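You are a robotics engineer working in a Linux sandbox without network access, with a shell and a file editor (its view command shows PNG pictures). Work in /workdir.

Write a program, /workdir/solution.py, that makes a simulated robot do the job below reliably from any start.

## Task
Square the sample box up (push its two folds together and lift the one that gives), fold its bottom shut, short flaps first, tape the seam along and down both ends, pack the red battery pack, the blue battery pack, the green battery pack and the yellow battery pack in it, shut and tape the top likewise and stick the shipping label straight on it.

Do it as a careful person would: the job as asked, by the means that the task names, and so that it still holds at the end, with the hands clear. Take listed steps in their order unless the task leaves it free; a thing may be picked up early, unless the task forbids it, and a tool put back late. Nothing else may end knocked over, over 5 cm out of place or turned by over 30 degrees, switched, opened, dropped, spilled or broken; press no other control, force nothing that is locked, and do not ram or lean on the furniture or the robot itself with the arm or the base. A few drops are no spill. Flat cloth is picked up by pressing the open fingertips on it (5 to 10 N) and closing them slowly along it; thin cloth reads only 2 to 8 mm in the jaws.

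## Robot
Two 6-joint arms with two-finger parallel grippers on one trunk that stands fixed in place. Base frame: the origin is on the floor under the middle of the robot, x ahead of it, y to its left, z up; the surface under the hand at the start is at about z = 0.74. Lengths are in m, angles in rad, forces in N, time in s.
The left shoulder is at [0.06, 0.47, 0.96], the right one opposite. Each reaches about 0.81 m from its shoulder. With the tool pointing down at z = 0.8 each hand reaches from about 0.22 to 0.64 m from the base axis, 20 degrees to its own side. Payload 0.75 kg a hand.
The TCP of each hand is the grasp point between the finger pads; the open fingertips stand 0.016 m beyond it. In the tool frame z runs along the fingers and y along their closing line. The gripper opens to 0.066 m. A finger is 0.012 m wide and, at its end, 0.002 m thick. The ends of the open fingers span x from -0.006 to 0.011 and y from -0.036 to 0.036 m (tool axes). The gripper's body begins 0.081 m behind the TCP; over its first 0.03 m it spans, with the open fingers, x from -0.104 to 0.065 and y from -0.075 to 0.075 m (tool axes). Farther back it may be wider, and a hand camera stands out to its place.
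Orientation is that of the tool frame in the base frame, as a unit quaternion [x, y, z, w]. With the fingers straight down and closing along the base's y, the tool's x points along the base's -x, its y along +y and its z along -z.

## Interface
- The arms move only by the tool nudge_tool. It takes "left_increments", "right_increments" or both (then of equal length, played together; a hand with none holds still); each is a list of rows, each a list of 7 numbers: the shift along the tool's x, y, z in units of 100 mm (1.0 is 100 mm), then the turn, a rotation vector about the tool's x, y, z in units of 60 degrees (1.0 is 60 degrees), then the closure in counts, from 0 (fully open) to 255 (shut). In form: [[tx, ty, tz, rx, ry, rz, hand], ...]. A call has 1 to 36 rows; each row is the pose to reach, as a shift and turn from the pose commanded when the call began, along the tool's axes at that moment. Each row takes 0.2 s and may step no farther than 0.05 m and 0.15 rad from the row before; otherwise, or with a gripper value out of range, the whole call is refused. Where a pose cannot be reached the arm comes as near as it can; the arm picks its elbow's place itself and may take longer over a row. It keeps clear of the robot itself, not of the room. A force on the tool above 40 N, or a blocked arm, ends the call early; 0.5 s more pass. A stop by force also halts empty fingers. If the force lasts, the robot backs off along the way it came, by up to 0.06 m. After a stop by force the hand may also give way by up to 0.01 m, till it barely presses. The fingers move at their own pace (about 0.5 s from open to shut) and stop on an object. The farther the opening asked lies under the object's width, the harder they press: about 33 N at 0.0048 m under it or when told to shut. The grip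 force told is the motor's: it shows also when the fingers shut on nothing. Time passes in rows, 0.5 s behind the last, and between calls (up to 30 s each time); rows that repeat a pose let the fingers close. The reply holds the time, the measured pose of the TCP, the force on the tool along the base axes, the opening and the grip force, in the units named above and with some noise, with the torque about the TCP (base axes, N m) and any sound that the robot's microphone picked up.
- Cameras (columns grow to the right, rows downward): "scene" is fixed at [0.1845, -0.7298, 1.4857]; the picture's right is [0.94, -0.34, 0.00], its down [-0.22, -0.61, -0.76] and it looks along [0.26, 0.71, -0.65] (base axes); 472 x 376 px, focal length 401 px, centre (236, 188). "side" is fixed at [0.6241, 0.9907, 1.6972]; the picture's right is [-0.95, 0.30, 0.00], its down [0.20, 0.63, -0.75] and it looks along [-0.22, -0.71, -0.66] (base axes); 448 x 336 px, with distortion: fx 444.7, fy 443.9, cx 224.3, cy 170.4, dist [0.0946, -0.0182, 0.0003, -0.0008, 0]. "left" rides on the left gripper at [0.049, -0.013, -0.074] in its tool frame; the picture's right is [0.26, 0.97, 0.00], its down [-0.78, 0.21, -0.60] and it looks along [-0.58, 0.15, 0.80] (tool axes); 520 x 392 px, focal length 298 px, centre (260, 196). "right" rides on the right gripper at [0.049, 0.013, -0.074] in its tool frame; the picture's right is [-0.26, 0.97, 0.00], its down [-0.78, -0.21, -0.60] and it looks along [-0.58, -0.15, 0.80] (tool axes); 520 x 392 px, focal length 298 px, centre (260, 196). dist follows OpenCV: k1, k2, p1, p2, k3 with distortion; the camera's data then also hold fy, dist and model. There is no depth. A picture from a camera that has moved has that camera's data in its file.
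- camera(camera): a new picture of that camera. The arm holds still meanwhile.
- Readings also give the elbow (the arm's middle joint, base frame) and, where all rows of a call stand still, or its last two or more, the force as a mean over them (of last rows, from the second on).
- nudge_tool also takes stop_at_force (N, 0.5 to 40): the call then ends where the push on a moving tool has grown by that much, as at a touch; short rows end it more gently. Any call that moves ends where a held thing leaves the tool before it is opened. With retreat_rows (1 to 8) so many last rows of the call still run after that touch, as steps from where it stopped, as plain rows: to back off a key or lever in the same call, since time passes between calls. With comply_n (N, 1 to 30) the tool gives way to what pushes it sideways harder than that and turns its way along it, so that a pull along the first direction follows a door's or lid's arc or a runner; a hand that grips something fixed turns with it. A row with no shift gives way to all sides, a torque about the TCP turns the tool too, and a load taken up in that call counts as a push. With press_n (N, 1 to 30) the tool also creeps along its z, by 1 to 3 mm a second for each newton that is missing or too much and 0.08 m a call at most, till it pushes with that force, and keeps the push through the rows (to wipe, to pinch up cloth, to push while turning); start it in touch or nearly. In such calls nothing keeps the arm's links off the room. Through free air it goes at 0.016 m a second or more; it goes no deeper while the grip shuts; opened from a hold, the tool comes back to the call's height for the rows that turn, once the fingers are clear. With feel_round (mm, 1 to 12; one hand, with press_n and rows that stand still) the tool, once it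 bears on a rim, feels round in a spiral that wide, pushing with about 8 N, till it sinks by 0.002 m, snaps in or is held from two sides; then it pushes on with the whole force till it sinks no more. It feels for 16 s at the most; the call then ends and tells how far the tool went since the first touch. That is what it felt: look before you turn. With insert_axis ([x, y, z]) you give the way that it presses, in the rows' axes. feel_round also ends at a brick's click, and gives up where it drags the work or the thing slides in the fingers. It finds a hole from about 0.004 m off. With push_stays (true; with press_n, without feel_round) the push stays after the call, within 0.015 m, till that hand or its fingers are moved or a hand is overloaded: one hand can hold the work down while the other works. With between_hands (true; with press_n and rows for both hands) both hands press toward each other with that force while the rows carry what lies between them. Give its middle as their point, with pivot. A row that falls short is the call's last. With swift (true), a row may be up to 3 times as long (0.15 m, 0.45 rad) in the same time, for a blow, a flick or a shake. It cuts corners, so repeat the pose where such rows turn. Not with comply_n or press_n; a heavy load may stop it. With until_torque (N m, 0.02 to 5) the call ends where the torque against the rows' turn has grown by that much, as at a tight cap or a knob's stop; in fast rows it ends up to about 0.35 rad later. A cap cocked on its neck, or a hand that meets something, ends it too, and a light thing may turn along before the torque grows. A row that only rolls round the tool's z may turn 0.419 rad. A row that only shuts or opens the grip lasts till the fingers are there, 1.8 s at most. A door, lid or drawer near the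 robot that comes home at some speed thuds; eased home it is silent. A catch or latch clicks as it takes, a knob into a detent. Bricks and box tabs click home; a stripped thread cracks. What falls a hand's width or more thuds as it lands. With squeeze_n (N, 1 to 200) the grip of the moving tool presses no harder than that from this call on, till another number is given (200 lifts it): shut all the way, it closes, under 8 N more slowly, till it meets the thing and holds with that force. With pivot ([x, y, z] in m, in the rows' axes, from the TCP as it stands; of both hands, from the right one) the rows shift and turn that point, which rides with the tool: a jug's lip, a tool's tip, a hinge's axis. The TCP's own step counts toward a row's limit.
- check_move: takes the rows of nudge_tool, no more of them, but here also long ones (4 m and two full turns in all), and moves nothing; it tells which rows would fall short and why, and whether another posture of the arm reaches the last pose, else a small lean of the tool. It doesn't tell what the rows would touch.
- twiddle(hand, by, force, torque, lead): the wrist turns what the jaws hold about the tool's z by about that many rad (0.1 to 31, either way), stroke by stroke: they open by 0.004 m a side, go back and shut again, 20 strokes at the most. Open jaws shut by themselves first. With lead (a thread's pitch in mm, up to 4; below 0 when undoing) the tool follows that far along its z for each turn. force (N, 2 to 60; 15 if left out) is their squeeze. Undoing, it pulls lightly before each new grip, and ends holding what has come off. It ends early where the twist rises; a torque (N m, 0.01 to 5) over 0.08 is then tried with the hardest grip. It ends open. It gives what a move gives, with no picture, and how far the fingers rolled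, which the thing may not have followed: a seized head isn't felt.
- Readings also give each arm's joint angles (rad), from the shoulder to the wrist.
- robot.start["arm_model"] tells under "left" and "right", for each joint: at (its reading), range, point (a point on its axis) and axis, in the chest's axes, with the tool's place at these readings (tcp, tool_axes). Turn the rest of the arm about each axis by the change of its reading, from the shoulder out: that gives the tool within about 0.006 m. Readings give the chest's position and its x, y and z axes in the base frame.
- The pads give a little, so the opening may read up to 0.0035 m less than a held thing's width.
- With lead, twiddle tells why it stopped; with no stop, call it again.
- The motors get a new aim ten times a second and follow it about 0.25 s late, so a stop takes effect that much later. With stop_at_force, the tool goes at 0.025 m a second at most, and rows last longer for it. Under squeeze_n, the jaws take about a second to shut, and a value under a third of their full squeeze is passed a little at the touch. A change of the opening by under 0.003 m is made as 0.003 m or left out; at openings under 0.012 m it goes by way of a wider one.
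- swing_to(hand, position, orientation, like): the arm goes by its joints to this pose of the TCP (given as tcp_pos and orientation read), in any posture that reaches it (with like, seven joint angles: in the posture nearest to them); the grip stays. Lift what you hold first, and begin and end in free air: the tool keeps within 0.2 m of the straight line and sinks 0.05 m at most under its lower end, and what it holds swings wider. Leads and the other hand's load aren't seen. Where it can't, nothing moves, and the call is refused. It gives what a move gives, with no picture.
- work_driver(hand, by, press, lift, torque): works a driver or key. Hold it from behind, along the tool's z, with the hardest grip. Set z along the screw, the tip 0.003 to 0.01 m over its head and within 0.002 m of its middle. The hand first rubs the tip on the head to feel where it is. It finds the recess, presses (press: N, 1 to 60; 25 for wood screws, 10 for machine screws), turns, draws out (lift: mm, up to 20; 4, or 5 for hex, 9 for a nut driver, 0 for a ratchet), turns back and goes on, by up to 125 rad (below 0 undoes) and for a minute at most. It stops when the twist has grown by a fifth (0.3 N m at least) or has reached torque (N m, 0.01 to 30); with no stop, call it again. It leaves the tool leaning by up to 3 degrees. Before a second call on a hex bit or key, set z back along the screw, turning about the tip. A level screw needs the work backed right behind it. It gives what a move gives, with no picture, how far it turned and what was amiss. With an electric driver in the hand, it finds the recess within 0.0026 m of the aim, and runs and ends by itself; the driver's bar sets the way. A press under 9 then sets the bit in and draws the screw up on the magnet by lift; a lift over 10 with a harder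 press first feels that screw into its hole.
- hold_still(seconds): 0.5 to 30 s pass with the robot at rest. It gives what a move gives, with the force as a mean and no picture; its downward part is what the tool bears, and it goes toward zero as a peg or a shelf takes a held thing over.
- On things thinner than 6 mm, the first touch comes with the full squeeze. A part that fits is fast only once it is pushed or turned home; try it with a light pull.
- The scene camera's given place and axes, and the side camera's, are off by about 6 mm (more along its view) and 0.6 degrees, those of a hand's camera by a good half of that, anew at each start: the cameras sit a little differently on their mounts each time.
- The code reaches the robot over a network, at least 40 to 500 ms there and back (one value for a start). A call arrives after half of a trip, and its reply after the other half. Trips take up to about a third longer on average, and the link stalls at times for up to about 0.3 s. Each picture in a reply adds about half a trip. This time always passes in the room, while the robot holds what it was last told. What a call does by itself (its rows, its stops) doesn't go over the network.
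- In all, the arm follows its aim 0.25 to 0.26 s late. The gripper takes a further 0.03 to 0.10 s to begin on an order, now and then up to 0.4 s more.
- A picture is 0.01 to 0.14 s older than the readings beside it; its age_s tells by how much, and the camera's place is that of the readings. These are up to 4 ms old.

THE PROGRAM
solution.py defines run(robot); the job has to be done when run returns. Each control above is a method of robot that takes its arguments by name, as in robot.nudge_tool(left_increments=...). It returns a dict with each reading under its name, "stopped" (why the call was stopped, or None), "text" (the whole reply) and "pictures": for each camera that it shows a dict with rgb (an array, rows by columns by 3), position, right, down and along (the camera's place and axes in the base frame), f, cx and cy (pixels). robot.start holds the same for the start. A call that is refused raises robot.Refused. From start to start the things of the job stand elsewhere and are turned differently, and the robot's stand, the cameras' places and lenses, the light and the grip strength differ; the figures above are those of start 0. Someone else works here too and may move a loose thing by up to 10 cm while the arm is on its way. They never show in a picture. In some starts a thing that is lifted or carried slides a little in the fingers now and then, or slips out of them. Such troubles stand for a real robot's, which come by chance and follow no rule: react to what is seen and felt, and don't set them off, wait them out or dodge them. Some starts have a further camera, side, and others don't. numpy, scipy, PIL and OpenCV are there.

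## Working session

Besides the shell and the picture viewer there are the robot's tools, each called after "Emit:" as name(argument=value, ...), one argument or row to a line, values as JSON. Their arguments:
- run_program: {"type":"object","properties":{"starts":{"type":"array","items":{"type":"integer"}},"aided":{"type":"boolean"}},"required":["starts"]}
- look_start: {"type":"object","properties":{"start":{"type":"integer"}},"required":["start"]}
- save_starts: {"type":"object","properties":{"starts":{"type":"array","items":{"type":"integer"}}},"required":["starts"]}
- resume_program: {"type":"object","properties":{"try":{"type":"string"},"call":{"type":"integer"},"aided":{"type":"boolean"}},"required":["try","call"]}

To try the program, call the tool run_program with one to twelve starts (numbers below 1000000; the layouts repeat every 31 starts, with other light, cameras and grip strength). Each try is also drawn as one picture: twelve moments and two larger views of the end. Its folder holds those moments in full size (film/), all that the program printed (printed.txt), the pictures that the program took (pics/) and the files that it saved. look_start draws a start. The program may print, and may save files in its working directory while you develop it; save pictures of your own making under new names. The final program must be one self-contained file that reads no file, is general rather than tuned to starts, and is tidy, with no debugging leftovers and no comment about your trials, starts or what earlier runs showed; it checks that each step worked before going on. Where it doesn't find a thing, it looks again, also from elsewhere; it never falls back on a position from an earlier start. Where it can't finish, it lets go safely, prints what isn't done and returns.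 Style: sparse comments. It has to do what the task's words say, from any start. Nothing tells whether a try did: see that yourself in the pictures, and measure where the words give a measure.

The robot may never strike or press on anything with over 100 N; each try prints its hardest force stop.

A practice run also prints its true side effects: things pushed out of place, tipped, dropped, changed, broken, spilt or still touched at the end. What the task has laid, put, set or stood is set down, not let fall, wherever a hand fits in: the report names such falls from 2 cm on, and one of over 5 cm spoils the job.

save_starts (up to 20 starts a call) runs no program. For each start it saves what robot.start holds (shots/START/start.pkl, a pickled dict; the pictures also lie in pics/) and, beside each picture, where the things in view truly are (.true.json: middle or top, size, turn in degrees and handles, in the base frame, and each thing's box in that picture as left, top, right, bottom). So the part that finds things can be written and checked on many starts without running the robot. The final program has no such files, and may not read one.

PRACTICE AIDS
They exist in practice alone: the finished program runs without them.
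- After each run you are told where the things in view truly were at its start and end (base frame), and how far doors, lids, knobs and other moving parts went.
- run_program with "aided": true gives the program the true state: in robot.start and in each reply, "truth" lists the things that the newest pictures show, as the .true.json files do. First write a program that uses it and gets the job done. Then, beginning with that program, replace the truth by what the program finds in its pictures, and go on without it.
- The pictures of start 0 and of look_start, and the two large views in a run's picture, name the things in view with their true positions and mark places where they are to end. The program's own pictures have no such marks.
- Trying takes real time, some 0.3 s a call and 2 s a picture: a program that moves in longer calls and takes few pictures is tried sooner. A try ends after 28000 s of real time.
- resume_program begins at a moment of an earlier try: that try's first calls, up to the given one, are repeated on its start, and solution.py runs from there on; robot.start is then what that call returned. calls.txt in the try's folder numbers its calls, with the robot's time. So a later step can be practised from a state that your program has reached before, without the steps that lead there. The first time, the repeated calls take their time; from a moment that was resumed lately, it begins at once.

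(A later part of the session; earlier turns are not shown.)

```bash
cd /workdir; ls; wc -l p/*.py; cat p/a_kin.py
```

```text
__pycache__
an.py
ba.py
ba2.py
ba3.py
ba4.py
cal_0.pkl
cal_8.pkl
crop.py
dry.py
dryall.sh
e.py
ed.py
fr.py
fv.py
last.sh
lay.py
lg.py
lglib.py
mk.sh
off.py
p
pics
runs
shots
solution.py
src
start0
t0.py
t1.py
t10.py
t11.py
t12.py
t13.py
t14.py
t15.py
t16.py
t17.py
t18.py
t19.py
t2.py
t20.py
t21.py
t22.py
t23.py
t24.py
t25.py
t26.py
t27.py
t28.py
t29.py
t3.py
t30.py
t31.py
t32.py
t33.py
t34.py
t35.py
t36.py
t37.py
t38.py
t39.py
t4.py
t40.py
t5.py
t6.py
t7.py
t8.py
t9.py
tab.py
tools.py
v
x8.py
x_station.py
   232 p/a_kin.py
   252 p/b_rig.py
   393 p/c_see.py
   126 p/d_cal.py
    35 p/dense.py
   162 p/dev.py
  1064 p/e_job.py
    32 p/x1.py
  2296 total
"""Erects a flat sample box, tapes its bottom, packs four battery packs, tapes its top and labels it."""
from contextlib import suppress
from itertools import combinations, product

import cv2
import numpy as np
from scipy.optimize import least_squares
from scipy.spatial.transform import Rotation as Rot

HANDS = ('left', 'right')
SIDE = {'left': 1, 'right': -1}
OTHER = {'left': 'right', 'right': 'left'}
TABLE = 0.74
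OPEN, SHUT = 0, 255
X, Y, Z = np.eye(3)
TIP = np.array([0.003, 0, 0.016])
rad = np.radians


class Trouble(Exception):
    pass


class FellShort(Trouble):
    pass


# ---------------------------------------------------------------- geometry

def unit(v):
    v = np.asarray(v, float)
    return v / np.linalg.norm(v, axis=-1, keepdims=True)


def turn(axis, angle):
    if np.ndim(angle):
        return Rot.from_rotvec(np.outer(angle, axis)).as_matrix()
    return cv2.Rodrigues(np.asarray(axis, float) * angle)[0]


def rotvec(R):
    return Rot.from_matrix(R).as_rotvec()


def pose(p, R=None):
    T = np.eye(4)
    T[:3, 3] = p
    if R is not None:
        T[:3, :3] = R
    return T


def inv(T):
    return pose(-T[:3, :3].T @ T[:3, 3], T[:3, :3].T)


def apply(T, p):
    return np.asarray(p, float) @ T[:3, :3].T + T[:3, 3]


def shift(T, v):
    return pose(T[:3, 3] + v, T[:3, :3])


def about(p, R):
    return pose(p - R @ p, R)


def frame(z, y):
    z = unit(z)
    y = unit(np.asarray(y, float) - z * np.dot(y, z))
    return np.column_stack([np.cross(y, z), y, z])


def tip(p, z, y, at=TIP):
    """The tool pose that puts the fingertips at p."""
    R = frame(z, y)
    return pose(np.asarray(p) - R @ at, R)


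def lean(way, degrees):
    return unit(way) * np.sin(rad(degrees)) - Z * np.cos(rad(degrees))


def flat(x, y, yaw, z=TABLE):
    return pose([x, y, z], turn(Z, yaw))


def plan(T):
    return np.array([T[0, 3], T[1, 3], np.arctan2(T[1, 0], T[0, 0])])


def blend(A, B, t):
    w = rotvec(A[:3, :3].T @ B[:3, :3])
    return pose(A[:3, 3] * (1 - t) + B[:3, 3] * t, A[:3, :3] @ turn(w, t))


def gap(A, B):
    return np.array([np.linalg.norm(A[:3, 3] - B[:3, 3]), np.linalg.norm(rotvec(A[:3, :3].T @ B[:3, :3]))])


def wrap(a, period=2 * np.pi):
    return (a + period / 2) % period - period / 2


def outside(block, points):
    """Signed distance of points from a block, given as its pose and half sizes."""
    d = np.abs(apply(inv(block[0]), points)) - block[1]
    return np.linalg.norm(np.maximum(d, 0), axis=-1) + np.minimum(d.max(-1), 0)


def camera_pose(picture):
    return pose(picture['position'], frame(picture['along'], picture['down']))


FLIP = pose([0, 0, 0], turn(Z, np.pi))


# ---------------------------------------------------------------- arms

class Arm:
    """Waist, shoulder, elbow and a spherical wrist, with joint offsets, base error and the camera's place."""
    UPPER, CRANK, FORE, HAND = 0.30594, 0.1974, 0.30, 0.1998
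    LOW = np.array([-3.054, -1.815, 0.32, -3.054, -1.832, -3.054])
    HIGH = np.array([3.054, 1.2217, 3.106, 3.054, 2.199, 3.054])
    STIFFNESS = np.array([72.0, 330, 220, 60, 65, 15])
    SAG = np.array([0, 0.0235, 0.025, 0.094, 0.07, 0])
    DRAG = np.array([0.0045, 0.0018, 0.006, 0.003, 0.0025, 0.005])
    LOADED_DRAG = np.array([0, 0.015, 0.007, 0.02, 0, 0])
    FINGER = np.array([[0.003, 0.002, 0.009, 0.007], [0.003, 0.007, -0.016, 0.015], [0.003, 0.012, -0.046, 0.022]])
    BODY = np.array([[0, -0.055, -0.087, 0.023], [0, 0.055, -0.087, 0.023], [0, 0, -0.095, 0.035],
                     [0.046, 0, -0.092, 0.025], [-0.05, 0, -0.11, 0.024], [-0.083, 0, -0.115, 0.023],
                     [0, 0, -0.14, 0.04], [0, 0, -0.2, 0.045]])

    def __init__(self, hand):
        self.sign = -SIDE[hand]
        self.base = np.array([0.06, 0.47 * SIDE[hand], 0.96])
        self.offsets, self.mount, self.eye = np.zeros(6), np.eye(4), np.eye(4)
        self.point, self.free = TIP, 1
        self.carry()

    def carry(self, balls=(), weight=0.0, centre=TIP):
        self.cargo, self.weight, self.centre = np.reshape(balls, (-1, 4)), weight, centre

    def frames(self, q):
        q, s = q.T, self.sign
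        R1 = turn(Z, s * q[0])
        elbow = self.base + (R1 @ turn(Y, q[1] + self.CRANK))[..., 2] * self.UPPER
        R3 = R1 @ turn(Y, q[1] + q[2])
        R4 = R3 @ turn(Z, s * q[3])
        return elbow, elbow + R3[..., 2] * self.FORE, R1, R3, R4, R4 @ turn(Y, q[4]) @ turn(Z, s * q[5])

    def fk(self, q):
        _, wrist, *_, R = self.frames(q)
        return pose(wrist + R[:, 2] * self.HAND, R)

    def joints(self, q):
        elbow, wrist, R1, R3, R4, R6 = self.frames(q)
        s = self.sign
        return (np.array([self.base, self.base, elbow, wrist, wrist, wrist]),
                np.array([s * Z, R1[:, 1], R1[:, 1], s * R3[:, 2], R4[:, 1], s * R6[:, 2]]))

    def levers(self, q, point):
        """How a point on the tool moves with each joint."""
        points, axes = self.joints(q)
        return np.cross(axes, apply(self.fk(q), point) - points)

    def ik(self, T):
        s = self.sign
        w = T[:3, 3] - T[:3, 2] * self.HAND - self.base
        d = np.linalg.norm(w)
        if not 0.05 < d < self.UPPER + self.FORE - 1e-4:
            return []
        a = np.arccos((d * d + self.UPPER ** 2 - self.FORE ** 2) / (2 * d * self.UPPER))
        b = np.arccos((d * d + self.FORE ** 2 - self.UPPER ** 2) / (2 * d * self.FORE))
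        yaw, slope = np.arctan2(w[1], w[0]), np.arctan2(np.hypot(w[0], w[1]), w[2])
        shoulder = slope - a - self.CRANK
        M = (turn(Z, yaw) @ turn(Y, slope + b)).T @ T[:3, :3]
        bend = np.arccos(np.clip(M[2, 2], -1, 1))
        return [np.array([s * yaw, shoulder, slope + b - shoulder, s * np.arctan2(k * M[1, 2], k * M[0, 2]),
                          k * bend, s * np.arctan2(k * M[2, 1], -k * M[2, 0])]) for k in (1, -1)]

    @staticmethod
    def nearest(postures, near):
        found = [near + wrap(q - near) for q in postures]
        return min(found, key=lambda q: np.abs(q - near).sum(), default=None)

    def tool(self, q):
        return self.mount @ self.fk(q + self.offsets)

    def postures(self, T):
        return [wrap(q - self.offsets) for q in self.ik(inv(self.mount) @ T)]

    def margin(self, q):
        return min((q - self.LOW).min(), (self.HIGH - q).min())

    def track(self, q, poses):
        """The postures that lead from q through the poses, or None."""
        out = []
        for T in poses:
            q = self.nearest(self.postures(T), q)
            if q is None or self.margin(q) < 0:
                return None
            out.append(q)
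        return np.array(out)

    def moved(self, q, by):
        """The posture with the fingertips moved and the wrist's joints left as they are."""
        q = q.copy()
        goal = apply(self.tool(q), TIP) + by
        for _ in range(6):
            q[:3] += np.linalg.solve(self.levers(q + self.offsets, TIP)[:3].T, goal - apply(self.tool(q), TIP))
        return q

    def lead(self, q, heading, force):
        """How far the command must lie ahead of the soft joints, for weight, friction and a force to be exerted."""
        points, axes = self.joints(q)
        weight = self.levers(q, -0.11 * Z)[:, 2]
        for mass, k in ((0.6, 2), (0.4, 3)):
            weight[:k] += mass * np.cross(axes, points[k] - points)[:k, 2]
        torque = self.levers(q, self.point) @ force + self.levers(q, self.centre)[:, 2] * self.weight
        return weight * self.SAG + heading * (self.DRAG + np.abs(weight) * self.LOADED_DRAG) + torque / self.STIFFNESS

    def balls(self, Q, width, fingers=True):
        """Centres and radii of balls that cover the arm and its load, for each posture."""
        elbow, wrist, *_, R = self.frames(np.atleast_2d(Q) + self.offsets)
        finger = self.FINGER + [0, width / 2, 0, 0]
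        hand = np.vstack([finger, finger * [1, -1, 1, 1], self.cargo, self.BODY]) if fingers else self.BODY
        t = np.linspace(0, 0.8, 5)[:, None]
        centres = np.concatenate([wrist[:, None] + (hand[:, :3] + Z * self.HAND) @ R.transpose(0, 2, 1),
                                  elbow[:, None] + (wrist - elbow)[:, None] * t], 1)
        return apply(self.mount, centres), np.r_[hand[:, 3], np.full(5, 0.042)]
```

```bash
cd /workdir; cat p/b_rig.py
```

```text
class Rig:
    """Both arms, commanded in calibrated base coordinates, with a force that the fingertips are to exert."""

    def __init__(self, robot):
        self.robot = robot
        self.arm = {h: Arm(h) for h in HANDS}
        self.q, self.width = {}, {}
        self.take(robot.start)
        self.sent, self.goal, self.trim, self.heading, self.push = {}, {}, {}, {}, {}
        self.grip = {h: OPEN for h in HANDS}
        self.blocks = {'platform': [(pose([0, 0, 0.44]), [0.185, 0.6, 0.405])],
                       'back row': [(pose([0.98, 0, 0.74]), [0.3, 1.0, 0.09]), (pose([1.03, 0, 0.74]), [0.3, 1.0, 0.3])]}
        self.lens = {}
        for h, arm in self.arm.items():
            self.lens[h] = arm.eye = inv(arm.fk(self.q[h])) @ camera_pose(robot.start['pictures'][h])
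        self.floor = 0.86
        self.random = np.random.default_rng(0)
        self.adrift = set()
        for h in HANDS:
            self.restart(h, self.q[h])

    def restart(self, h, q):
        self.sent[h] = self.goal[h] = q
        self.trim[h], self.heading[h], self.push[h] = np.zeros(6), np.zeros(6), np.zeros(3)

    def take(self, reply):
        self.last = reply
        for h, arm in self.arm.items():
            rough = np.delete(reply[h + '_joint angles'], 2)
            T = pose(reply[h + '_tcp_pos'], Rot.from_quat(reply[h + '_orientation']).as_matrix())
            q = arm.nearest(arm.ik(T), rough)
            self.q[h] = q if q is not None and np.abs(q - rough).max() < 0.01 else rough
            self.width[h] = reply[h + '_width']

    def now(self, h):
        return self.arm[h].tool(self.q[h])

    def aim(self, h):
        return self.arm[h].tool(self.goal[h])

    def miss(self, h):
        point = self.arm[h].point
        return apply(self.now(h), point) - apply(self.aim(h), point)

    def force(self, h):
        return np.array(self.last[h + '_wrist_force'])

    def commands(self, h, track, pushes):
        """The postures to command so that the soft joints follow the track."""
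        out = [self.sent[h]]
        for q, push in zip(track, pushes):
            self.heading[h] = np.clip(self.heading[h] + (q - self.goal[h]) / 0.006, -1, 1)
            self.goal[h], self.push[h] = q, push
            out.append(q + self.trim[h] + self.arm[h].lead(q, self.heading[h], push))
        return np.array(out)

    def play(self, tracks, grips=None, pushes=None):
        """Runs joint tracks of equal length."""
        self.grip.update(grips or {})
        commands = {h: self.commands(h, track, pushes[h] if pushes else [self.push[h]] * len(track))
                    for h, track in tracks.items()}
        sizes = np.max([[gap(self.arm[h].fk(a), self.arm[h].fk(b)) / [0.046, 0.14] for a, b in zip(Q, Q[1:])]
                        for h, Q in commands.items()], (0, 2))
        times = [(k, (i + 1) / n) for k, n in enumerate(sizes.astype(int) + 1) for i in range(n)]
        for first in range(0, len(times), 36):
            rows = {}
            for h, Q in commands.items():
                back, rows[h] = inv(self.arm[h].fk(self.sent[h])), []
                for k, t in times[first:first + 36]:
                    self.sent[h] = Q[k] * (1 - t) + Q[k + 1] * t
                    D = back @ self.arm[h].fk(self.sent[h])
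                    rows[h].append(np.r_[D[:3, 3] * 10, rotvec(D[:3, :3]) * 3 / np.pi, self.grip[h]].tolist())
            self.call('nudge_tool', tracks, **{h + '_increments': rows[h] for h in rows})

    def call(self, control, hands, **arguments):
        """After a call that ends early, the commanded pose is known only roughly until the arm has swung."""
        try:
            self.take(getattr(self.robot, control)(**arguments))
            if self.last['stopped']:
                raise Trouble(self.last['stopped'])
            if 'out of reach' in self.last['text']:
                raise FellShort('a pose was out of reach')
        except (Trouble, self.robot.Refused) as cause:
            for h in hands:
                self.restart(h, self.q[h])
                self.adrift.add(h)
            raise cause if isinstance(cause, Trouble) else Trouble(str(cause))

    def follow(self, paths, step=0.02, swing=0.08, rest=0):
        """Moves in straight lines through stations, each a pose or a (pose, force); both hands keep in step."""
        legs = {h: [(self.aim(h), self.push[h])] + [S if isinstance(S, tuple) else (S, np.zeros(3))
                                                    for S in (P if isinstance(P, list) else [P])]
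                for h, P in paths.items()}
        poses, pushes = {h: [] for h in legs}, {h: [] for h in legs}
        for k in range(1, len(next(iter(legs.values())))):
            sizes = [(*gap(P[k - 1][0], P[k][0]), np.linalg.norm(P[k][1] - P[k - 1][1])) for P in legs.values()]
            n = max(1, int(np.ceil((np.array(sizes) / [step, swing, 3.0]).max() - 1e-6)))
            for (h, P), t in product(legs.items(), np.arange(1, n + 1) / n):
                poses[h].append(blend(P[k - 1][0], P[k][0], t))
                pushes[h].append(P[k - 1][1] * (1 - t) + P[k][1] * t)
        tracks = {h: self.arm[h].track(self.goal[h], P + P[-1:] * rest) for h, P in poses.items()}
        for h, track in tracks.items():
            if track is None:
                raise Trouble('the %s hand cannot reach %s' % (h, poses[h][-1][:3, 3].round(2)))
        self.play(tracks, None, {h: F + F[-1:] * rest for h, F in pushes.items()})

    def sweep(self, h, *postures, grip=None, step=0.035):
        """Moves along straight lines in joint space."""
        arm, track = self.arm[h], [self.goal[h]]
        for q in postures:
            fine = np.linspace(track[-1], q, 9)
            sizes = [gap(arm.fk(a), arm.fk(b)) / [step, step * 3.3] for a, b in zip(fine, fine[1:])]
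            n = max(1, int(np.ceil(8 * max(np.max(sizes), np.abs(fine[1] - fine[0]).max() / 0.16))))
            track += list(np.linspace(track[-1], q, n + 1)[1:])
        self.trim[h], self.push[h] = self.trim[h] * 0.5, np.zeros(3)
        self.play({h: track[1:]}, None if grip is None else {h: grip})

    def settle(self, *hands, tries=3, near=0.0012):
        """Trims the command until the readings agree with the goal."""
        for _ in range(tries):
            off = [h for h in hands if (gap(self.now(h), self.aim(h)) > [near, near * 10]).any()]
            if not off:
                break
            for h in off:
                self.trim[h] = np.clip(self.trim[h] + 0.8 * (self.goal[h] - self.q[h]), -0.06, 0.06)
            self.play({h: [self.goal[h]] for h in off})

    def steer(self, h, free):
        """Trims away the error of the working point, except along the way in which it presses."""
        arm, e = self.arm[h], -self.miss(h)
        w = rotvec(self.aim(h)[:3, :3] @ self.now(h)[:3, :3].T)
        q = self.goal[h] + arm.offsets
        J = np.vstack([arm.levers(q, arm.point).T, 0.15 * arm.joints(q)[1].T])
        step = np.linalg.solve(J.T @ J + 1e-4 * np.eye(6), J.T @ np.r_[e - free * (e @ free), w * 0.15])
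        self.trim[h] = np.clip(self.trim[h] + 0.7 * step, -0.06, 0.06)

    def wait(self, seconds):
        self.take(self.robot.hold_still(seconds=float(seconds)))

    def jaws(self, h, count):
        self.play({h: [self.goal[h]] * 2}, {h: count})

    def room(self, h, Q, floor=None, fingers=True, skip=()):
        """The least distance from things and from the other arm, for each posture."""
        centres, radii = self.arm[h].balls(Q, self.width[h], fingers)
        d = centres[..., 2] - (self.floor if floor is None else floor)
        for name, blocks in self.blocks.items():
            for block in blocks * (name not in skip):
                d = np.minimum(d, outside(block, centres))
        if OTHER[h] not in skip:
            others, sizes = self.arm[OTHER[h]].balls(self.goal[OTHER[h]], self.width[OTHER[h]])
            d = np.minimum(d, (np.linalg.norm(centres[:, :, None] - others[0], axis=-1) - sizes).min(-1) - 0.005)
        return (d - radii).min(1)

    def route(self, h, q):
        """The shortest clear way found through a few random postures."""
        arm, start = self.arm[h], self.goal[h]
        ends = self.room(h, [start, q])

        def clear(way):
            Q = np.vstack([np.linspace(a, b, int(np.abs(b - a).max() / 0.04) + 2) for a, b in zip(way, way[1:])])
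            need = np.min([end - 0.002 + 0.06 * np.abs(Q - e).max(1) for end, e in zip(ends, (start, q))], 0)
            return (self.room(h, Q) >= np.minimum(need, 0.025)).all()

        def between(t, spread):
            noise = self.random.normal(size=6) * [0.5, 0.5, 0.5, 1, 1, 0.7] - [0.4, 0.5, 0, 0, 0, 0]
            return np.clip(start + (q - start) * t + noise * spread, arm.LOW + 0.05, arm.HIGH - 0.05)

        if clear([start, q]):
            return [q]
        for spread in (0.3, 0.6, 1.0, 1.5):
            ways = [[start, between(self.random.random(), spread), q] for _ in range(120)]
            ways += [[start, between(0.1, spread), between(0.9, spread), q] for _ in range(240)]
            for way in sorted(ways, key=lambda w: np.linalg.norm(np.diff(w, axis=0), axis=1).sum()):
                if self.room(h, way[1:-1]).min() > 0.015 and clear(way):
                    return way[1:]
        raise Trouble('there is no clear way for the %s hand' % h)

    def go(self, h, q, grip=None, step=0.035):
        """Moves through free air, by swinging the joints where the wrist does not follow."""
        with suppress(FellShort):
            self.sweep(h, *self.route(h, q), grip=grip, step=step)
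        if np.abs(self.q[h] - q).max() > 0.3:
            self.restart(h, self.q[h])
            self.adrift.add(h)
        if h in self.adrift:
            for via in self.route(h, q):
                T = self.arm[h].fk(via)
                self.call('swing_to', [h], hand=h, position=T[:3, 3].tolist(), like=np.insert(via, 2, 0).tolist(),
                          orientation=Rot.from_matrix(T[:3, :3]).as_quat().tolist())
                self.restart(h, via)
            self.adrift.remove(h)

    def choose(self, h, paths, costs=None, skip=()):
        """Of several paths, each starting in free air: the index of the easiest, its first posture and its cost."""
        arm, found = self.arm[h], []
        for k, path in enumerate(paths):
            path = path[:1] + [blend(A, B, t) for A, B in zip(path, path[1:])
                               for t in np.linspace(0, 1, 2 + int(gap(A, B)[1] / 0.5))[1:]]
            for q in arm.postures(path[0]):
                Q = arm.track(q, path)
                if Q is None:
                    continue
                air = self.room(h, Q[0], skip=[name for name in skip if name in HANDS])[0]
                body = min(self.room(h, Q, TABLE + 0.01, False, skip).min(),
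                           self.room(h, Q, 0, True, {*self.blocks} - {'label'} | {*skip, *HANDS}).min())
                cost = np.abs(q - self.goal[h]) @ [0.2, 0.2, 0.2, 0.3, 0.2, 0.15] + 0.3 * np.abs(Q[:, 3]).max()
                cost += 10 * max(0, 0.25 - arm.margin(Q)) + 5 * max(0, 0.35 - np.abs(Q[:, 4]).min())
                cost += 200 * max(0, 0.012 - min(air, body)) + 0.3 * np.abs(np.diff(Q[:, 3], prepend=q[3])).max()
                if min(air, body) > -0.004:
                    found.append((k, q, cost + (0 if costs is None else costs[k])))
        if not found:
            raise Trouble('the %s hand cannot get to its work' % h)
        return min(found, key=lambda e: e[2])

    def enter(self, h, paths, grip=None, costs=None, skip=()):
        k, q, _ = self.choose(h, paths, costs, skip)
        self.go(h, q, grip)
        return k

    def park(self, h):
        self.go(h, np.array([0.35, -0.35, 1.75, 0, 1.65, 0.35]), OPEN)

    def shoot(self, h):
        """A picture with the fingers and the other arm masked out, and the posture that it was taken in."""
        arm, other = self.arm[h], OTHER[h]
        self.play({h: [self.goal[h]] * 3})
        picture = self.robot.camera(camera=h)['pictures'][h]
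        q = arm.nearest(arm.ik(camera_pose(picture) @ inv(self.lens[h])), self.q[h])
        q = self.q[h] if q is None or np.abs(q - self.q[h]).max() > 0.05 else q
        view = View(picture, arm.tool(q) @ arm.eye)
        if self.grip[h] == OPEN:
            view.free *= arm.free
        centres, radii = self.arm[other].balls(self.q[other], self.width[other])
        depths = apply(inv(view.place), centres[0])[:, 2]
        for uv, radius, depth in zip(view.project(centres[0]), radii, depths):
            if depth > 0.05:
                cv2.circle(view.free, tuple(map(int, uv)), int((radius + 0.01) / depth * view.f), 0, -1)
        return view, q

    def look(self, h, target, way=None, far=0.28):
        """A view of the target from a place that is easy to reach, if possible along the given way."""
        arm, paths, costs = self.arm[h], [], []
        sight = arm.eye[:3, :3] @ unit([0, -0.15, 1])
        for heading, pitch, more in product(np.arange(18) * np.pi / 9, (-20, -5, 10), (0, 0.06)):
            R = turn(Z, heading) @ frame(lean(X, pitch), Y)
            paths.append([pose(target - R @ (sight * (far + more) + arm.eye[:3, 3]), R)])
            costs.append(3 * more + (0.01 * pitch if way is None else 3 * np.linalg.norm(R @ sight - unit(way))))
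        self.enter(h, paths, OPEN, costs)
        return self.shoot(h)[0]
```

```bash
cd /workdir; cat p/c_see.py
```

```text
# ---------------------------------------------------------------- pictures

def sample(image, uv):
    shape = uv.shape[:-1]
    uv = uv.reshape(-1, 2).astype(np.float32)
    grid = np.pad(uv, ((0, -len(uv) % 512 or 512), (0, 0))).reshape(-1, 512, 2)
    values = cv2.remap(image, grid, None, cv2.INTER_LINEAR, borderValue=0)
    return values.reshape(-1, *image.shape[2:])[:len(uv)].reshape(shape + image.shape[2:])


def strokes(lines, spacing=0.005):
    """Points along straight lines, and their directions."""
    points, ways = [], []
    for a, b in np.asarray(lines, float):
        n = max(2, int(np.linalg.norm(b - a) / spacing))
        points.append(a + np.outer((np.arange(n) + 0.5) / n, b - a))
        ways.append(np.tile(unit(b - a), (n, 1)))
    return np.vstack(points), np.vstack(ways)


class View:
    def __init__(self, picture, place):
        self.picture, self.rgb = picture, np.asarray(picture['rgb'], np.uint8)
        self.f, self.middle = picture['f'], np.array([picture['cx'], picture['cy']]) - 0.5
        self.place = place
        self.free = np.ones(self.rgb.shape[:2], np.float32)
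        self.free[[0, -1]] = self.free[:, [0, -1]] = 0
        self.reliefs = {}
        tone = np.log(cv2.GaussianBlur(self.rgb.astype(np.float32), (0, 0), 0.7) + 12)
        self.tone = tone - 0.45 * tone.mean(2, keepdims=True)

    def project(self, points):
        p = apply(inv(self.place), points)
        return p[..., :2] / np.maximum(p[..., 2:], 0.01) * self.f + self.middle

    def rays(self, uv):
        return unit(np.c_[(uv - self.middle) / self.f, np.ones(len(uv))]) @ self.place[:3, :3].T

    def ground(self, uv, height):
        rays = self.rays(uv)
        return self.place[:3, 3] + rays * ((height - self.place[2, 3]) / np.minimum(rays[:, 2], -1e-3))[:, None]

    def shows(self, points):
        return sample(self.free, self.project(points)) > 0.99

    def relief(self, blur):
        """Edge strength for six directions of the edge's normal."""
        if blur not in self.reliefs:
            dx, dy = (cv2.Sobel(self.tone, -1, *k) / 4 for k in ((1, 0), (0, 1)))
            self.reliefs[blur] = []
            for a in np.arange(6) * np.pi / 6:
                across, along = (np.linalg.norm(dx * np.cos(b) + dy * np.sin(b), axis=2) for b in (a, a + np.pi / 2))
                layer = (np.clip((across - along - 0.02) / 0.1, 0, 1) * self.free).astype(np.float32)
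                self.reliefs[blur].append(cv2.GaussianBlur(cv2.dilate(layer, np.ones((blur, blur))), (0, 0), blur / 2))
        return self.reliefs[blur]

    def support(self, model, x, offsets, blur):
        """How well the edges in the picture bear the model out, for each of several shifts."""
        points, ways = model.lines(x)
        k = np.flatnonzero(model.visible(x, points, self))
        normal = self.normals(points[k], ways[k])[1]
        bins = np.round(np.arctan2(normal[:, 1], normal[:, 0]) * 6 / np.pi).astype(int) % 6
        score = np.zeros(len(offsets))
        for b in set(bins):
            uv = self.project(points[k][bins == b] + offsets[:, None])
            score += (sample(self.relief(blur)[b], uv) - 0.25 * sample(self.free, uv)).sum(1)
        return score

    def normals(self, points, ways):
        uv = self.project(points)
        along = unit(self.project(points + 1e-3 * ways) - uv + 1e-9)
        return uv, along[..., ::-1] * [-1, 1]

    def edges(self, points, ways, reach):
        """For points on lines: the nearest strong edge across the line, the line's normal and the edge's weight."""
        uv, normal = self.normals(points, ways)
        s = np.arange(-reach - 1.5, reach + 1.6, 0.5)
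        across = uv[:, None] + normal[:, None] * s[:, None]
        profile = sum(sample(self.tone, across + k * normal[:, None, ::-1] * [1, -1]) for k in (-1.5, 0, 1.5)) / 3
        slope = np.linalg.norm(profile[:, 4:] - profile[:, :-4], axis=-1)
        slope[sample(self.free, across).min(1) < 0.99] = 0
        left, here, right, s = slope[:, :-2], slope[:, 1:-1], slope[:, 2:], s[3:-3]
        merit = np.sqrt(here) * np.exp(-0.5 * (s / reach) ** 2) * (here > left) * (here >= right)
        k = np.arange(len(uv)), merit.argmax(1)
        fine = 0.25 * (right[k] - left[k]) / np.maximum(2 * here[k] - left[k] - right[k], 1e-6)
        weight = np.clip((here[k] - 0.03) / 0.09, 0, 1) * (merit[k] > 0)
        return uv + normal * (s[k[1]] + np.clip(fine, -0.5, 0.5))[:, None], normal, weight


def snap(views, model, x, spread, reaches=(5, 3, 2, 2)):
    """Fits the parameters of a model to the edges in the views; also gives the share of its lines that were found."""
    guess = x = np.array(x, float)
    for reach in reaches:
        points, ways = model.lines(x)
        found = []
        for view in views:
            k = np.flatnonzero(model.visible(x, points, view) & view.shows(points))
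            if len(k):
                found.append((view, k, *view.edges(points[k], ways[k], reach)))
        if sum(len(e[1]) for e in found) < 12:
            return x, 0.0

        def misses(x):
            points = model.lines(x)[0]
            return np.concatenate([((v.project(points[k]) - uv) * n).sum(1) for v, k, uv, n, _ in found])

        weight = np.concatenate([e[4] for e in found])
        for _ in range(4):
            e = misses(x)
            J = np.column_stack([(misses(x + d) - e) / 0.01 for d in np.diag(spread) * 0.01])
            w = weight / (1 + (e / (0.3 * reach)) ** 2) / reach
            x = x - spread * np.linalg.solve(J.T * w @ J + np.eye(len(x)), J.T * w @ e + (x - guess) / spread)
    return x, float(np.mean(weight * (np.abs(misses(x)) < 1)))


def search(views, model, x, span, twist):
    """Fits a model whose place on the table is known only roughly."""
    x = np.array(x, float)
    step = 0.004 if span < 0.05 else 0.008
    offsets = np.array(list(product(*[np.arange(-span, span + 1e-6, step)] * 2, [0])))
    turns = np.arange(-twist, twist + 1e-6, step * 8)
    score = np.array([sum(v.support(model, x + np.eye(len(x))[2] * a, offsets, 3 if span < 0.05 else 6) for v in views)
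                      for a in turns])
    fits = []
    for _ in range(3):
        i, j = np.unravel_index(score.argmax(), score.shape)
        fits.append(snap(views, model, x + np.r_[offsets[j, :2], turns[i], np.zeros(len(x) - 3)], model.spread,
                         (7, 5, 3, 2, 2)))
        score[np.ix_(np.abs(turns - turns[i]) < 0.07, np.linalg.norm(offsets - offsets[j], axis=1) < 0.009)] = -1e9
    return max(fits, key=lambda fit: fit[1])


def ground_map(height, step):
    x, y = np.meshgrid(np.arange(0.15, 0.8, step), np.arange(-0.85, 0.6, step), indexing='ij')
    return np.stack([x, y, np.full_like(x, height)], -1)


def shade(rgb, name):
    r, g, b = np.moveaxis(np.log(cv2.GaussianBlur(rgb.astype(np.float32), (0, 0), 0.8) + 6), -1, 0)
    rg, gb = r - g, g - b
    brown = (rg > 0.12) & (rg < 0.5) & (gb > 0.12) & (gb < 0.66) & (r > 3.7)
    if name == 'card':
        return brown * np.clip((r - np.median(r[brown]) if brown.any() else 0) * 1.5 + 0.5, 0, 1)
    return {'red': (rg > 0.58) & (gb < 0.3), 'blue': (rg < -0.22) & (gb < -0.24), 'green': (rg < -0.22) & (gb > 0.15),
            'yellow': (gb > 0.85) & (rg < 0.42) & (gb > 2.6 * rg), 'brown': brown,
            'white': (np.abs(rg - 0.03) < 0.12) & (np.abs(gb - 0.06) < 0.14) & (g > 4.95)}[name]


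def top_view(views, name, height, step):
    """How much of a shade the views show at each place of a level plane, and whether any of them shows it."""
    grid = ground_map(height, step)
    total, count = np.zeros((2, *grid.shape[:2]), np.float32)
    for view in views:
        uv = view.project(grid)
        rays = grid - view.place[:3, 3]
        weight = sample(view.free, uv) * (unit(rays)[..., 2] ** 4 * (rays[..., 2] < 0))
        total += weight * sample(shade(view.rgb, name).astype(np.float32), uv)
        count += weight
    return grid, total / np.maximum(count, 1e-6), count > 0.02


def spots(views, model, x, span, step=0.003):
    """The two places near x where the model's shape shows best in its shade."""
    grid, field, seen = top_view(views, model.shade, TABLE + model.height, step)
    field = np.where(seen, field, 0.3 if model.shade == 'card' else 0).astype(np.float32)
    n = int(model.radius / step) + 6
    local = np.stack(np.meshgrid(*[np.arange(-n, n + 1) * step] * 2, indexing='ij'), -1)
    turns, scores, found = x[2] + np.arange(-model.twist, model.twist, 0.07), [], []
    for a in turns:
        inside = model.shape(local @ turn(Z, a)[:2, :2]).astype(np.float32)
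        ring = cv2.dilate(inside, np.ones((9, 9))) - inside
        scores.append(cv2.filter2D(field, -1, inside / inside.sum() - ring / ring.sum(), borderType=cv2.BORDER_CONSTANT))
    score = np.where(np.linalg.norm(grid[..., :2] - x[:2], axis=-1) < span, np.max(scores, 0), -1)
    for _ in range(2):
        k = np.unravel_index(score.argmax(), score.shape)
        found.append(np.r_[grid[k][:2], turns[np.argmax([layer[k] for layer in scores])], x[3:]])
        score[np.linalg.norm(grid - grid[k], axis=-1) < 0.04] = -1
    return found


# ---------------------------------------------------------------- things

def hidden(points, eye, blocks):
    behind = np.zeros(len(points), bool)
    for T, half in blocks:
        p = apply(inv(T), points)
        d = apply(inv(T), eye) - p + 1e-9
        t = (np.multiply.outer([[-1], [1]], np.maximum(np.asarray(half) - 2e-4, 0)) - p) / d
        behind |= t.min(0).max(1).clip(1e-4) < t.max(0).min(1).clip(None, 1)
    return behind


class Solid:
    """A thing made of blocks, outlined by their silhouettes. Parameters: x, y, yaw and an error of height."""
    spread = np.array([0.01, 0.01, 0.1, 0.001])
    shade, enough, rims = None, 0.5, {}

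    @classmethod
    def rim(cls, half):
        key = tuple(half)
        if key not in cls.rims:
            rows = []
            for k, s, t in product(range(3), (1, -1), (1, -1)):
                way, a, b = np.roll(np.eye(3), -k, 0) * [[1], [s], [t]]
                if half[k] > 0.004:
                    points, ways = strokes([[(a + b - way) * half, (a + b + way) * half]], 0.007)
                    rows.append(np.stack([points, ways, ways * 0 + a, ways * 0 + b]))
            cls.rims[key] = np.concatenate(rows, 1)
        return cls.rims[key]

    def outline(self, x):
        parts = [self.rim(half) @ T[:3, :3].T + np.outer([1, 0, 0, 0], T[:3, 3])[:, None] for T, half in self.blocks(x)]
        return np.concatenate(parts, 1)

    def lines(self, x):
        return self.outline(x)[:2]

    def visible(self, x, points, view):
        eye = view.place[:3, 3]
        facing = (self.outline(x)[2:] * (eye - points)).sum(-1) > 0
        return (facing[0] != facing[1]) & ~hidden(points, eye, self.blocks(x))

    def bulk(self, x):
        return self.blocks(x)

    def likeness(self, views, x):
        return 1.0

    def refine(self, views, x):
        x, share = search(views, self, x, 0.012, 0.065)
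        return x, share * self.likeness(views, x)

    def fit(self, views, x, span):
        """The parameters, and a score up to 1."""
        if span < 0.02:
            return self.refine(views, x)
        guesses = spots(views, self, x, span) if self.shade else [search(views, self, x, min(span, 0.12), 0.4)[0]]
        return max((self.refine(views, guess) for guess in guesses), key=lambda fit: fit[1])


class Slab(Solid):
    """A level block of one shade whose top is at the given height."""
    twist = np.pi / 2

    def __init__(self, shade, size, height):
        self.shade, self.half, self.height = shade, np.array(size) / 2, height
        self.radius = np.linalg.norm(self.half)

    def shape(self, p):
        return (np.abs(p) < self.half[:2]).all(-1)

    def place(self, x):
        return flat(*x[:3], TABLE + self.height - self.half[2] + x[3])

    def blocks(self, x):
        return [(self.place(x), self.half)]

    def likeness(self, views, x):
        """Whether the top shows enough of the shade."""
        points = apply(self.place(x), np.array(list(product(*[np.linspace(-0.9, 0.9, 9)] * 2, [1]))) * self.half)
        shown = np.concatenate([sample(shade(v.rgb, self.shade).astype(np.float32), v.project(points))[v.shows(points)]
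                                for v in views])
        return min(1.0, shown.sum() / max(len(shown), 20) / 0.45)


class Pack(Slab):
    THICK = 0.02

    def __init__(self, colour, height=THICK):
        super().__init__(colour, (0.108, 0.051, self.THICK), height)


class Label(Slab):
    """The label on its feeder, with its near end overhanging."""
    twist = rad(50)

    def __init__(self, height=0.075):
        super().__init__('white', (0.114, 0.076, 0.0005), height)

    def bulk(self, x):
        return self.blocks(x) + [(flat(*x[:3]) @ pose([0.026, 0, 0.0375]), (0.059, 0.06, 0.0375))]


class Carton(Solid):
    """The box on its side, on its end or upright. Further parameters: the skew, and the angles of the flaps at one
    end, inward from straight: the long ones at +y and -y, the short ones at +x and -x."""
    LONG, WIDE, BOARD, FLAP = 0.11, 0.075, 0.0036, 0.075
    RIM, LOW_RIM = 0.0455, 0.0418
    spread = np.array([0.01, 0.01, 0.1, 0.001, 0.03, 0.1, 0.1, 0.1, 0.1])
    enough = 0.3

    def __init__(self, stance, other_end=0):
        self.stance, self.other_end = stance, rad(other_end)

    def place(self, x):
        height, R = {'side': (self.BOARD + self.WIDE * np.cos(x[4]), turn(X, np.pi / 2)),
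                     'end': (self.BOARD + self.LONG, turn(Y, -np.pi / 2)),
                     'upright': (self.RIM + (self.BOARD / 2 if self.other_end else self.FLAP), None)}[self.stance]
        return flat(*x[:3], TABLE + x[3] + height) @ pose([0, 0, 0], R)

    def blocks(self, x):
        B, out, t = self.place(x), [], self.BOARD / 2
        side = np.array([np.sin(x[4]), np.cos(x[4]), 0])
        across = np.cross(side, Z)
        walls = [(k * side * self.WIDE, k * Y, self.LONG, self.RIM) for k in (1, -1)]
        walls += [(k * X * self.LONG, k * across, self.WIDE, self.LOW_RIM) for k in (1, -1)]
        for (middle, normal, half, rim), angle in zip(walls, np.minimum(x[5:], rad(93))):
            W = B @ pose(middle + normal * t, frame(Z, normal))
            out.append((W, (half, t, rim)))
            for end, a in ((1, angle), (-1, self.other_end)):
                hinge = W @ pose(end * rim * Z, turn(X, end * a))
                out.append((hinge @ pose(end * Z * self.FLAP / 2), (half - 0.002, t, self.FLAP / 2)))
        return out

    def bulk(self, x):
        return self.blocks(x) + [(self.place(x), (self.LONG, self.WIDE * np.cos(x[4]), 0.02))]

    def refine(self, views, x):
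        x = super().refine(views, x)[0]
        for k in range(4, 9):
            trials = x + np.outer(np.arange(-12, 13) * (0.025 if k == 4 else 0.07), np.eye(9)[k])
            x = max(trials, key=lambda t: sum(v.support(self, t, np.zeros((1, 3)), 3)[0] for v in views)
                    - 5 * abs(t[k] - x[k]))
        return snap(views, self, x, self.spread)


class FlatCarton(Carton):
    spread = np.r_[Solid.spread, [0.002] * 5]
    shade, height, radius, twist = 'card', 0.011, 0.23, rad(60)
    REST = 0, rad(88), 0, 0, 0, 0

    def __init__(self):
        super().__init__('side')

    def shape(self, p):
        return (np.abs(p) < [0.185, 0.12]).all(-1)

    def bulk(self, x):
        return [(flat(*x[:3], TABLE + 0.006), (0.187, 0.121, 0.006))]

    def refine(self, views, x):
        return Solid.refine(self, views, x)


class Gun(Solid):
    """The tape gun on its side: the head at +x, the roll on top."""
    ROLL, ROLLER = np.array([0.037, 0.0095, 0.029]), np.array([0.1425, -0.0505, 0.029])
    HANDLE = pose([-0.0893, -0.017, 0.029]), (0.0642, 0.0095, 0.0175)
    CIRCLES = (0.054, 0.053), (0.054, 0.005), (0.037, 0.055)
    BALLS = np.array([[*ROLL, 0.058], [0.12, -0.03, 0.029, 0.04], [-0.09, -0.017, 0.029, 0.022],
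                      [-0.135, -0.017, 0.029, 0.022]])
    shade, height, radius, twist = 'red', 0.05, 0.17, np.pi

    def shape(self, p):
        handle = (np.abs(p - self.HANDLE[0][:2, 3]) < self.HANDLE[1][:2]).all(-1)
        return handle | (np.linalg.norm(p - self.ROLL[:2], axis=-1) < 0.037)

    def place(self, x):
        return flat(*x[:3], TABLE + x[3])

    def blocks(self, x):
        return [(self.place(x) @ self.HANDLE[0], self.HANDLE[1])]

    def bulk(self, x):
        return self.blocks(x) + [(self.place(x) @ pose([0.07, 0, 0.029]), (0.09, 0.066, 0.029))]

    def outline(self, x):
        a = np.arange(60) * np.pi / 30
        out = np.c_[np.cos(a), np.sin(a), 0 * a]
        rings = [np.stack([np.r_[self.ROLL[:2], z] + r * out, np.cross(Z, out), out * (r > 0.05) - Z * (r < 0.05),
                           0 * out + Z * np.sign(z - 0.029)]) for r, z in self.CIRCLES]
        T = self.place(x)
        rings = np.concatenate(rings, 1) @ T[:3, :3].T + np.outer([1, 0, 0, 0], T[:3, 3])[:, None]
        return np.concatenate([super().outline(x), rings], 1)

    def visible(self, x, points, view):
        core = [(self.place(x) @ pose(self.ROLL, turn(Z, a)), (0.0375, 0.0375, 0.024)) for a in (0, 0.52, 1.05)]
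        return super().visible(x, points, view) & ~hidden(points, view.place[:3, 3], core)


class HeldGun(Gun):
    """The gun as it may have shifted and turned in the fingers."""
    PINCH = np.array([-0.03, -0.017, 0.0065])
    GRIPPED = inv(tip(PINCH, lean(X, 44), -Y))
    spread = np.array([0.004, 0.0005, 0.003, 0.01, 0.06, 0.01])

    def __init__(self, expected):
        self.expected = expected

    def place(self, x):
        return self.expected @ shift(about(self.PINCH + [-0.011, 0, 0.012], turn(x[3:], 1)), x[:3])
```

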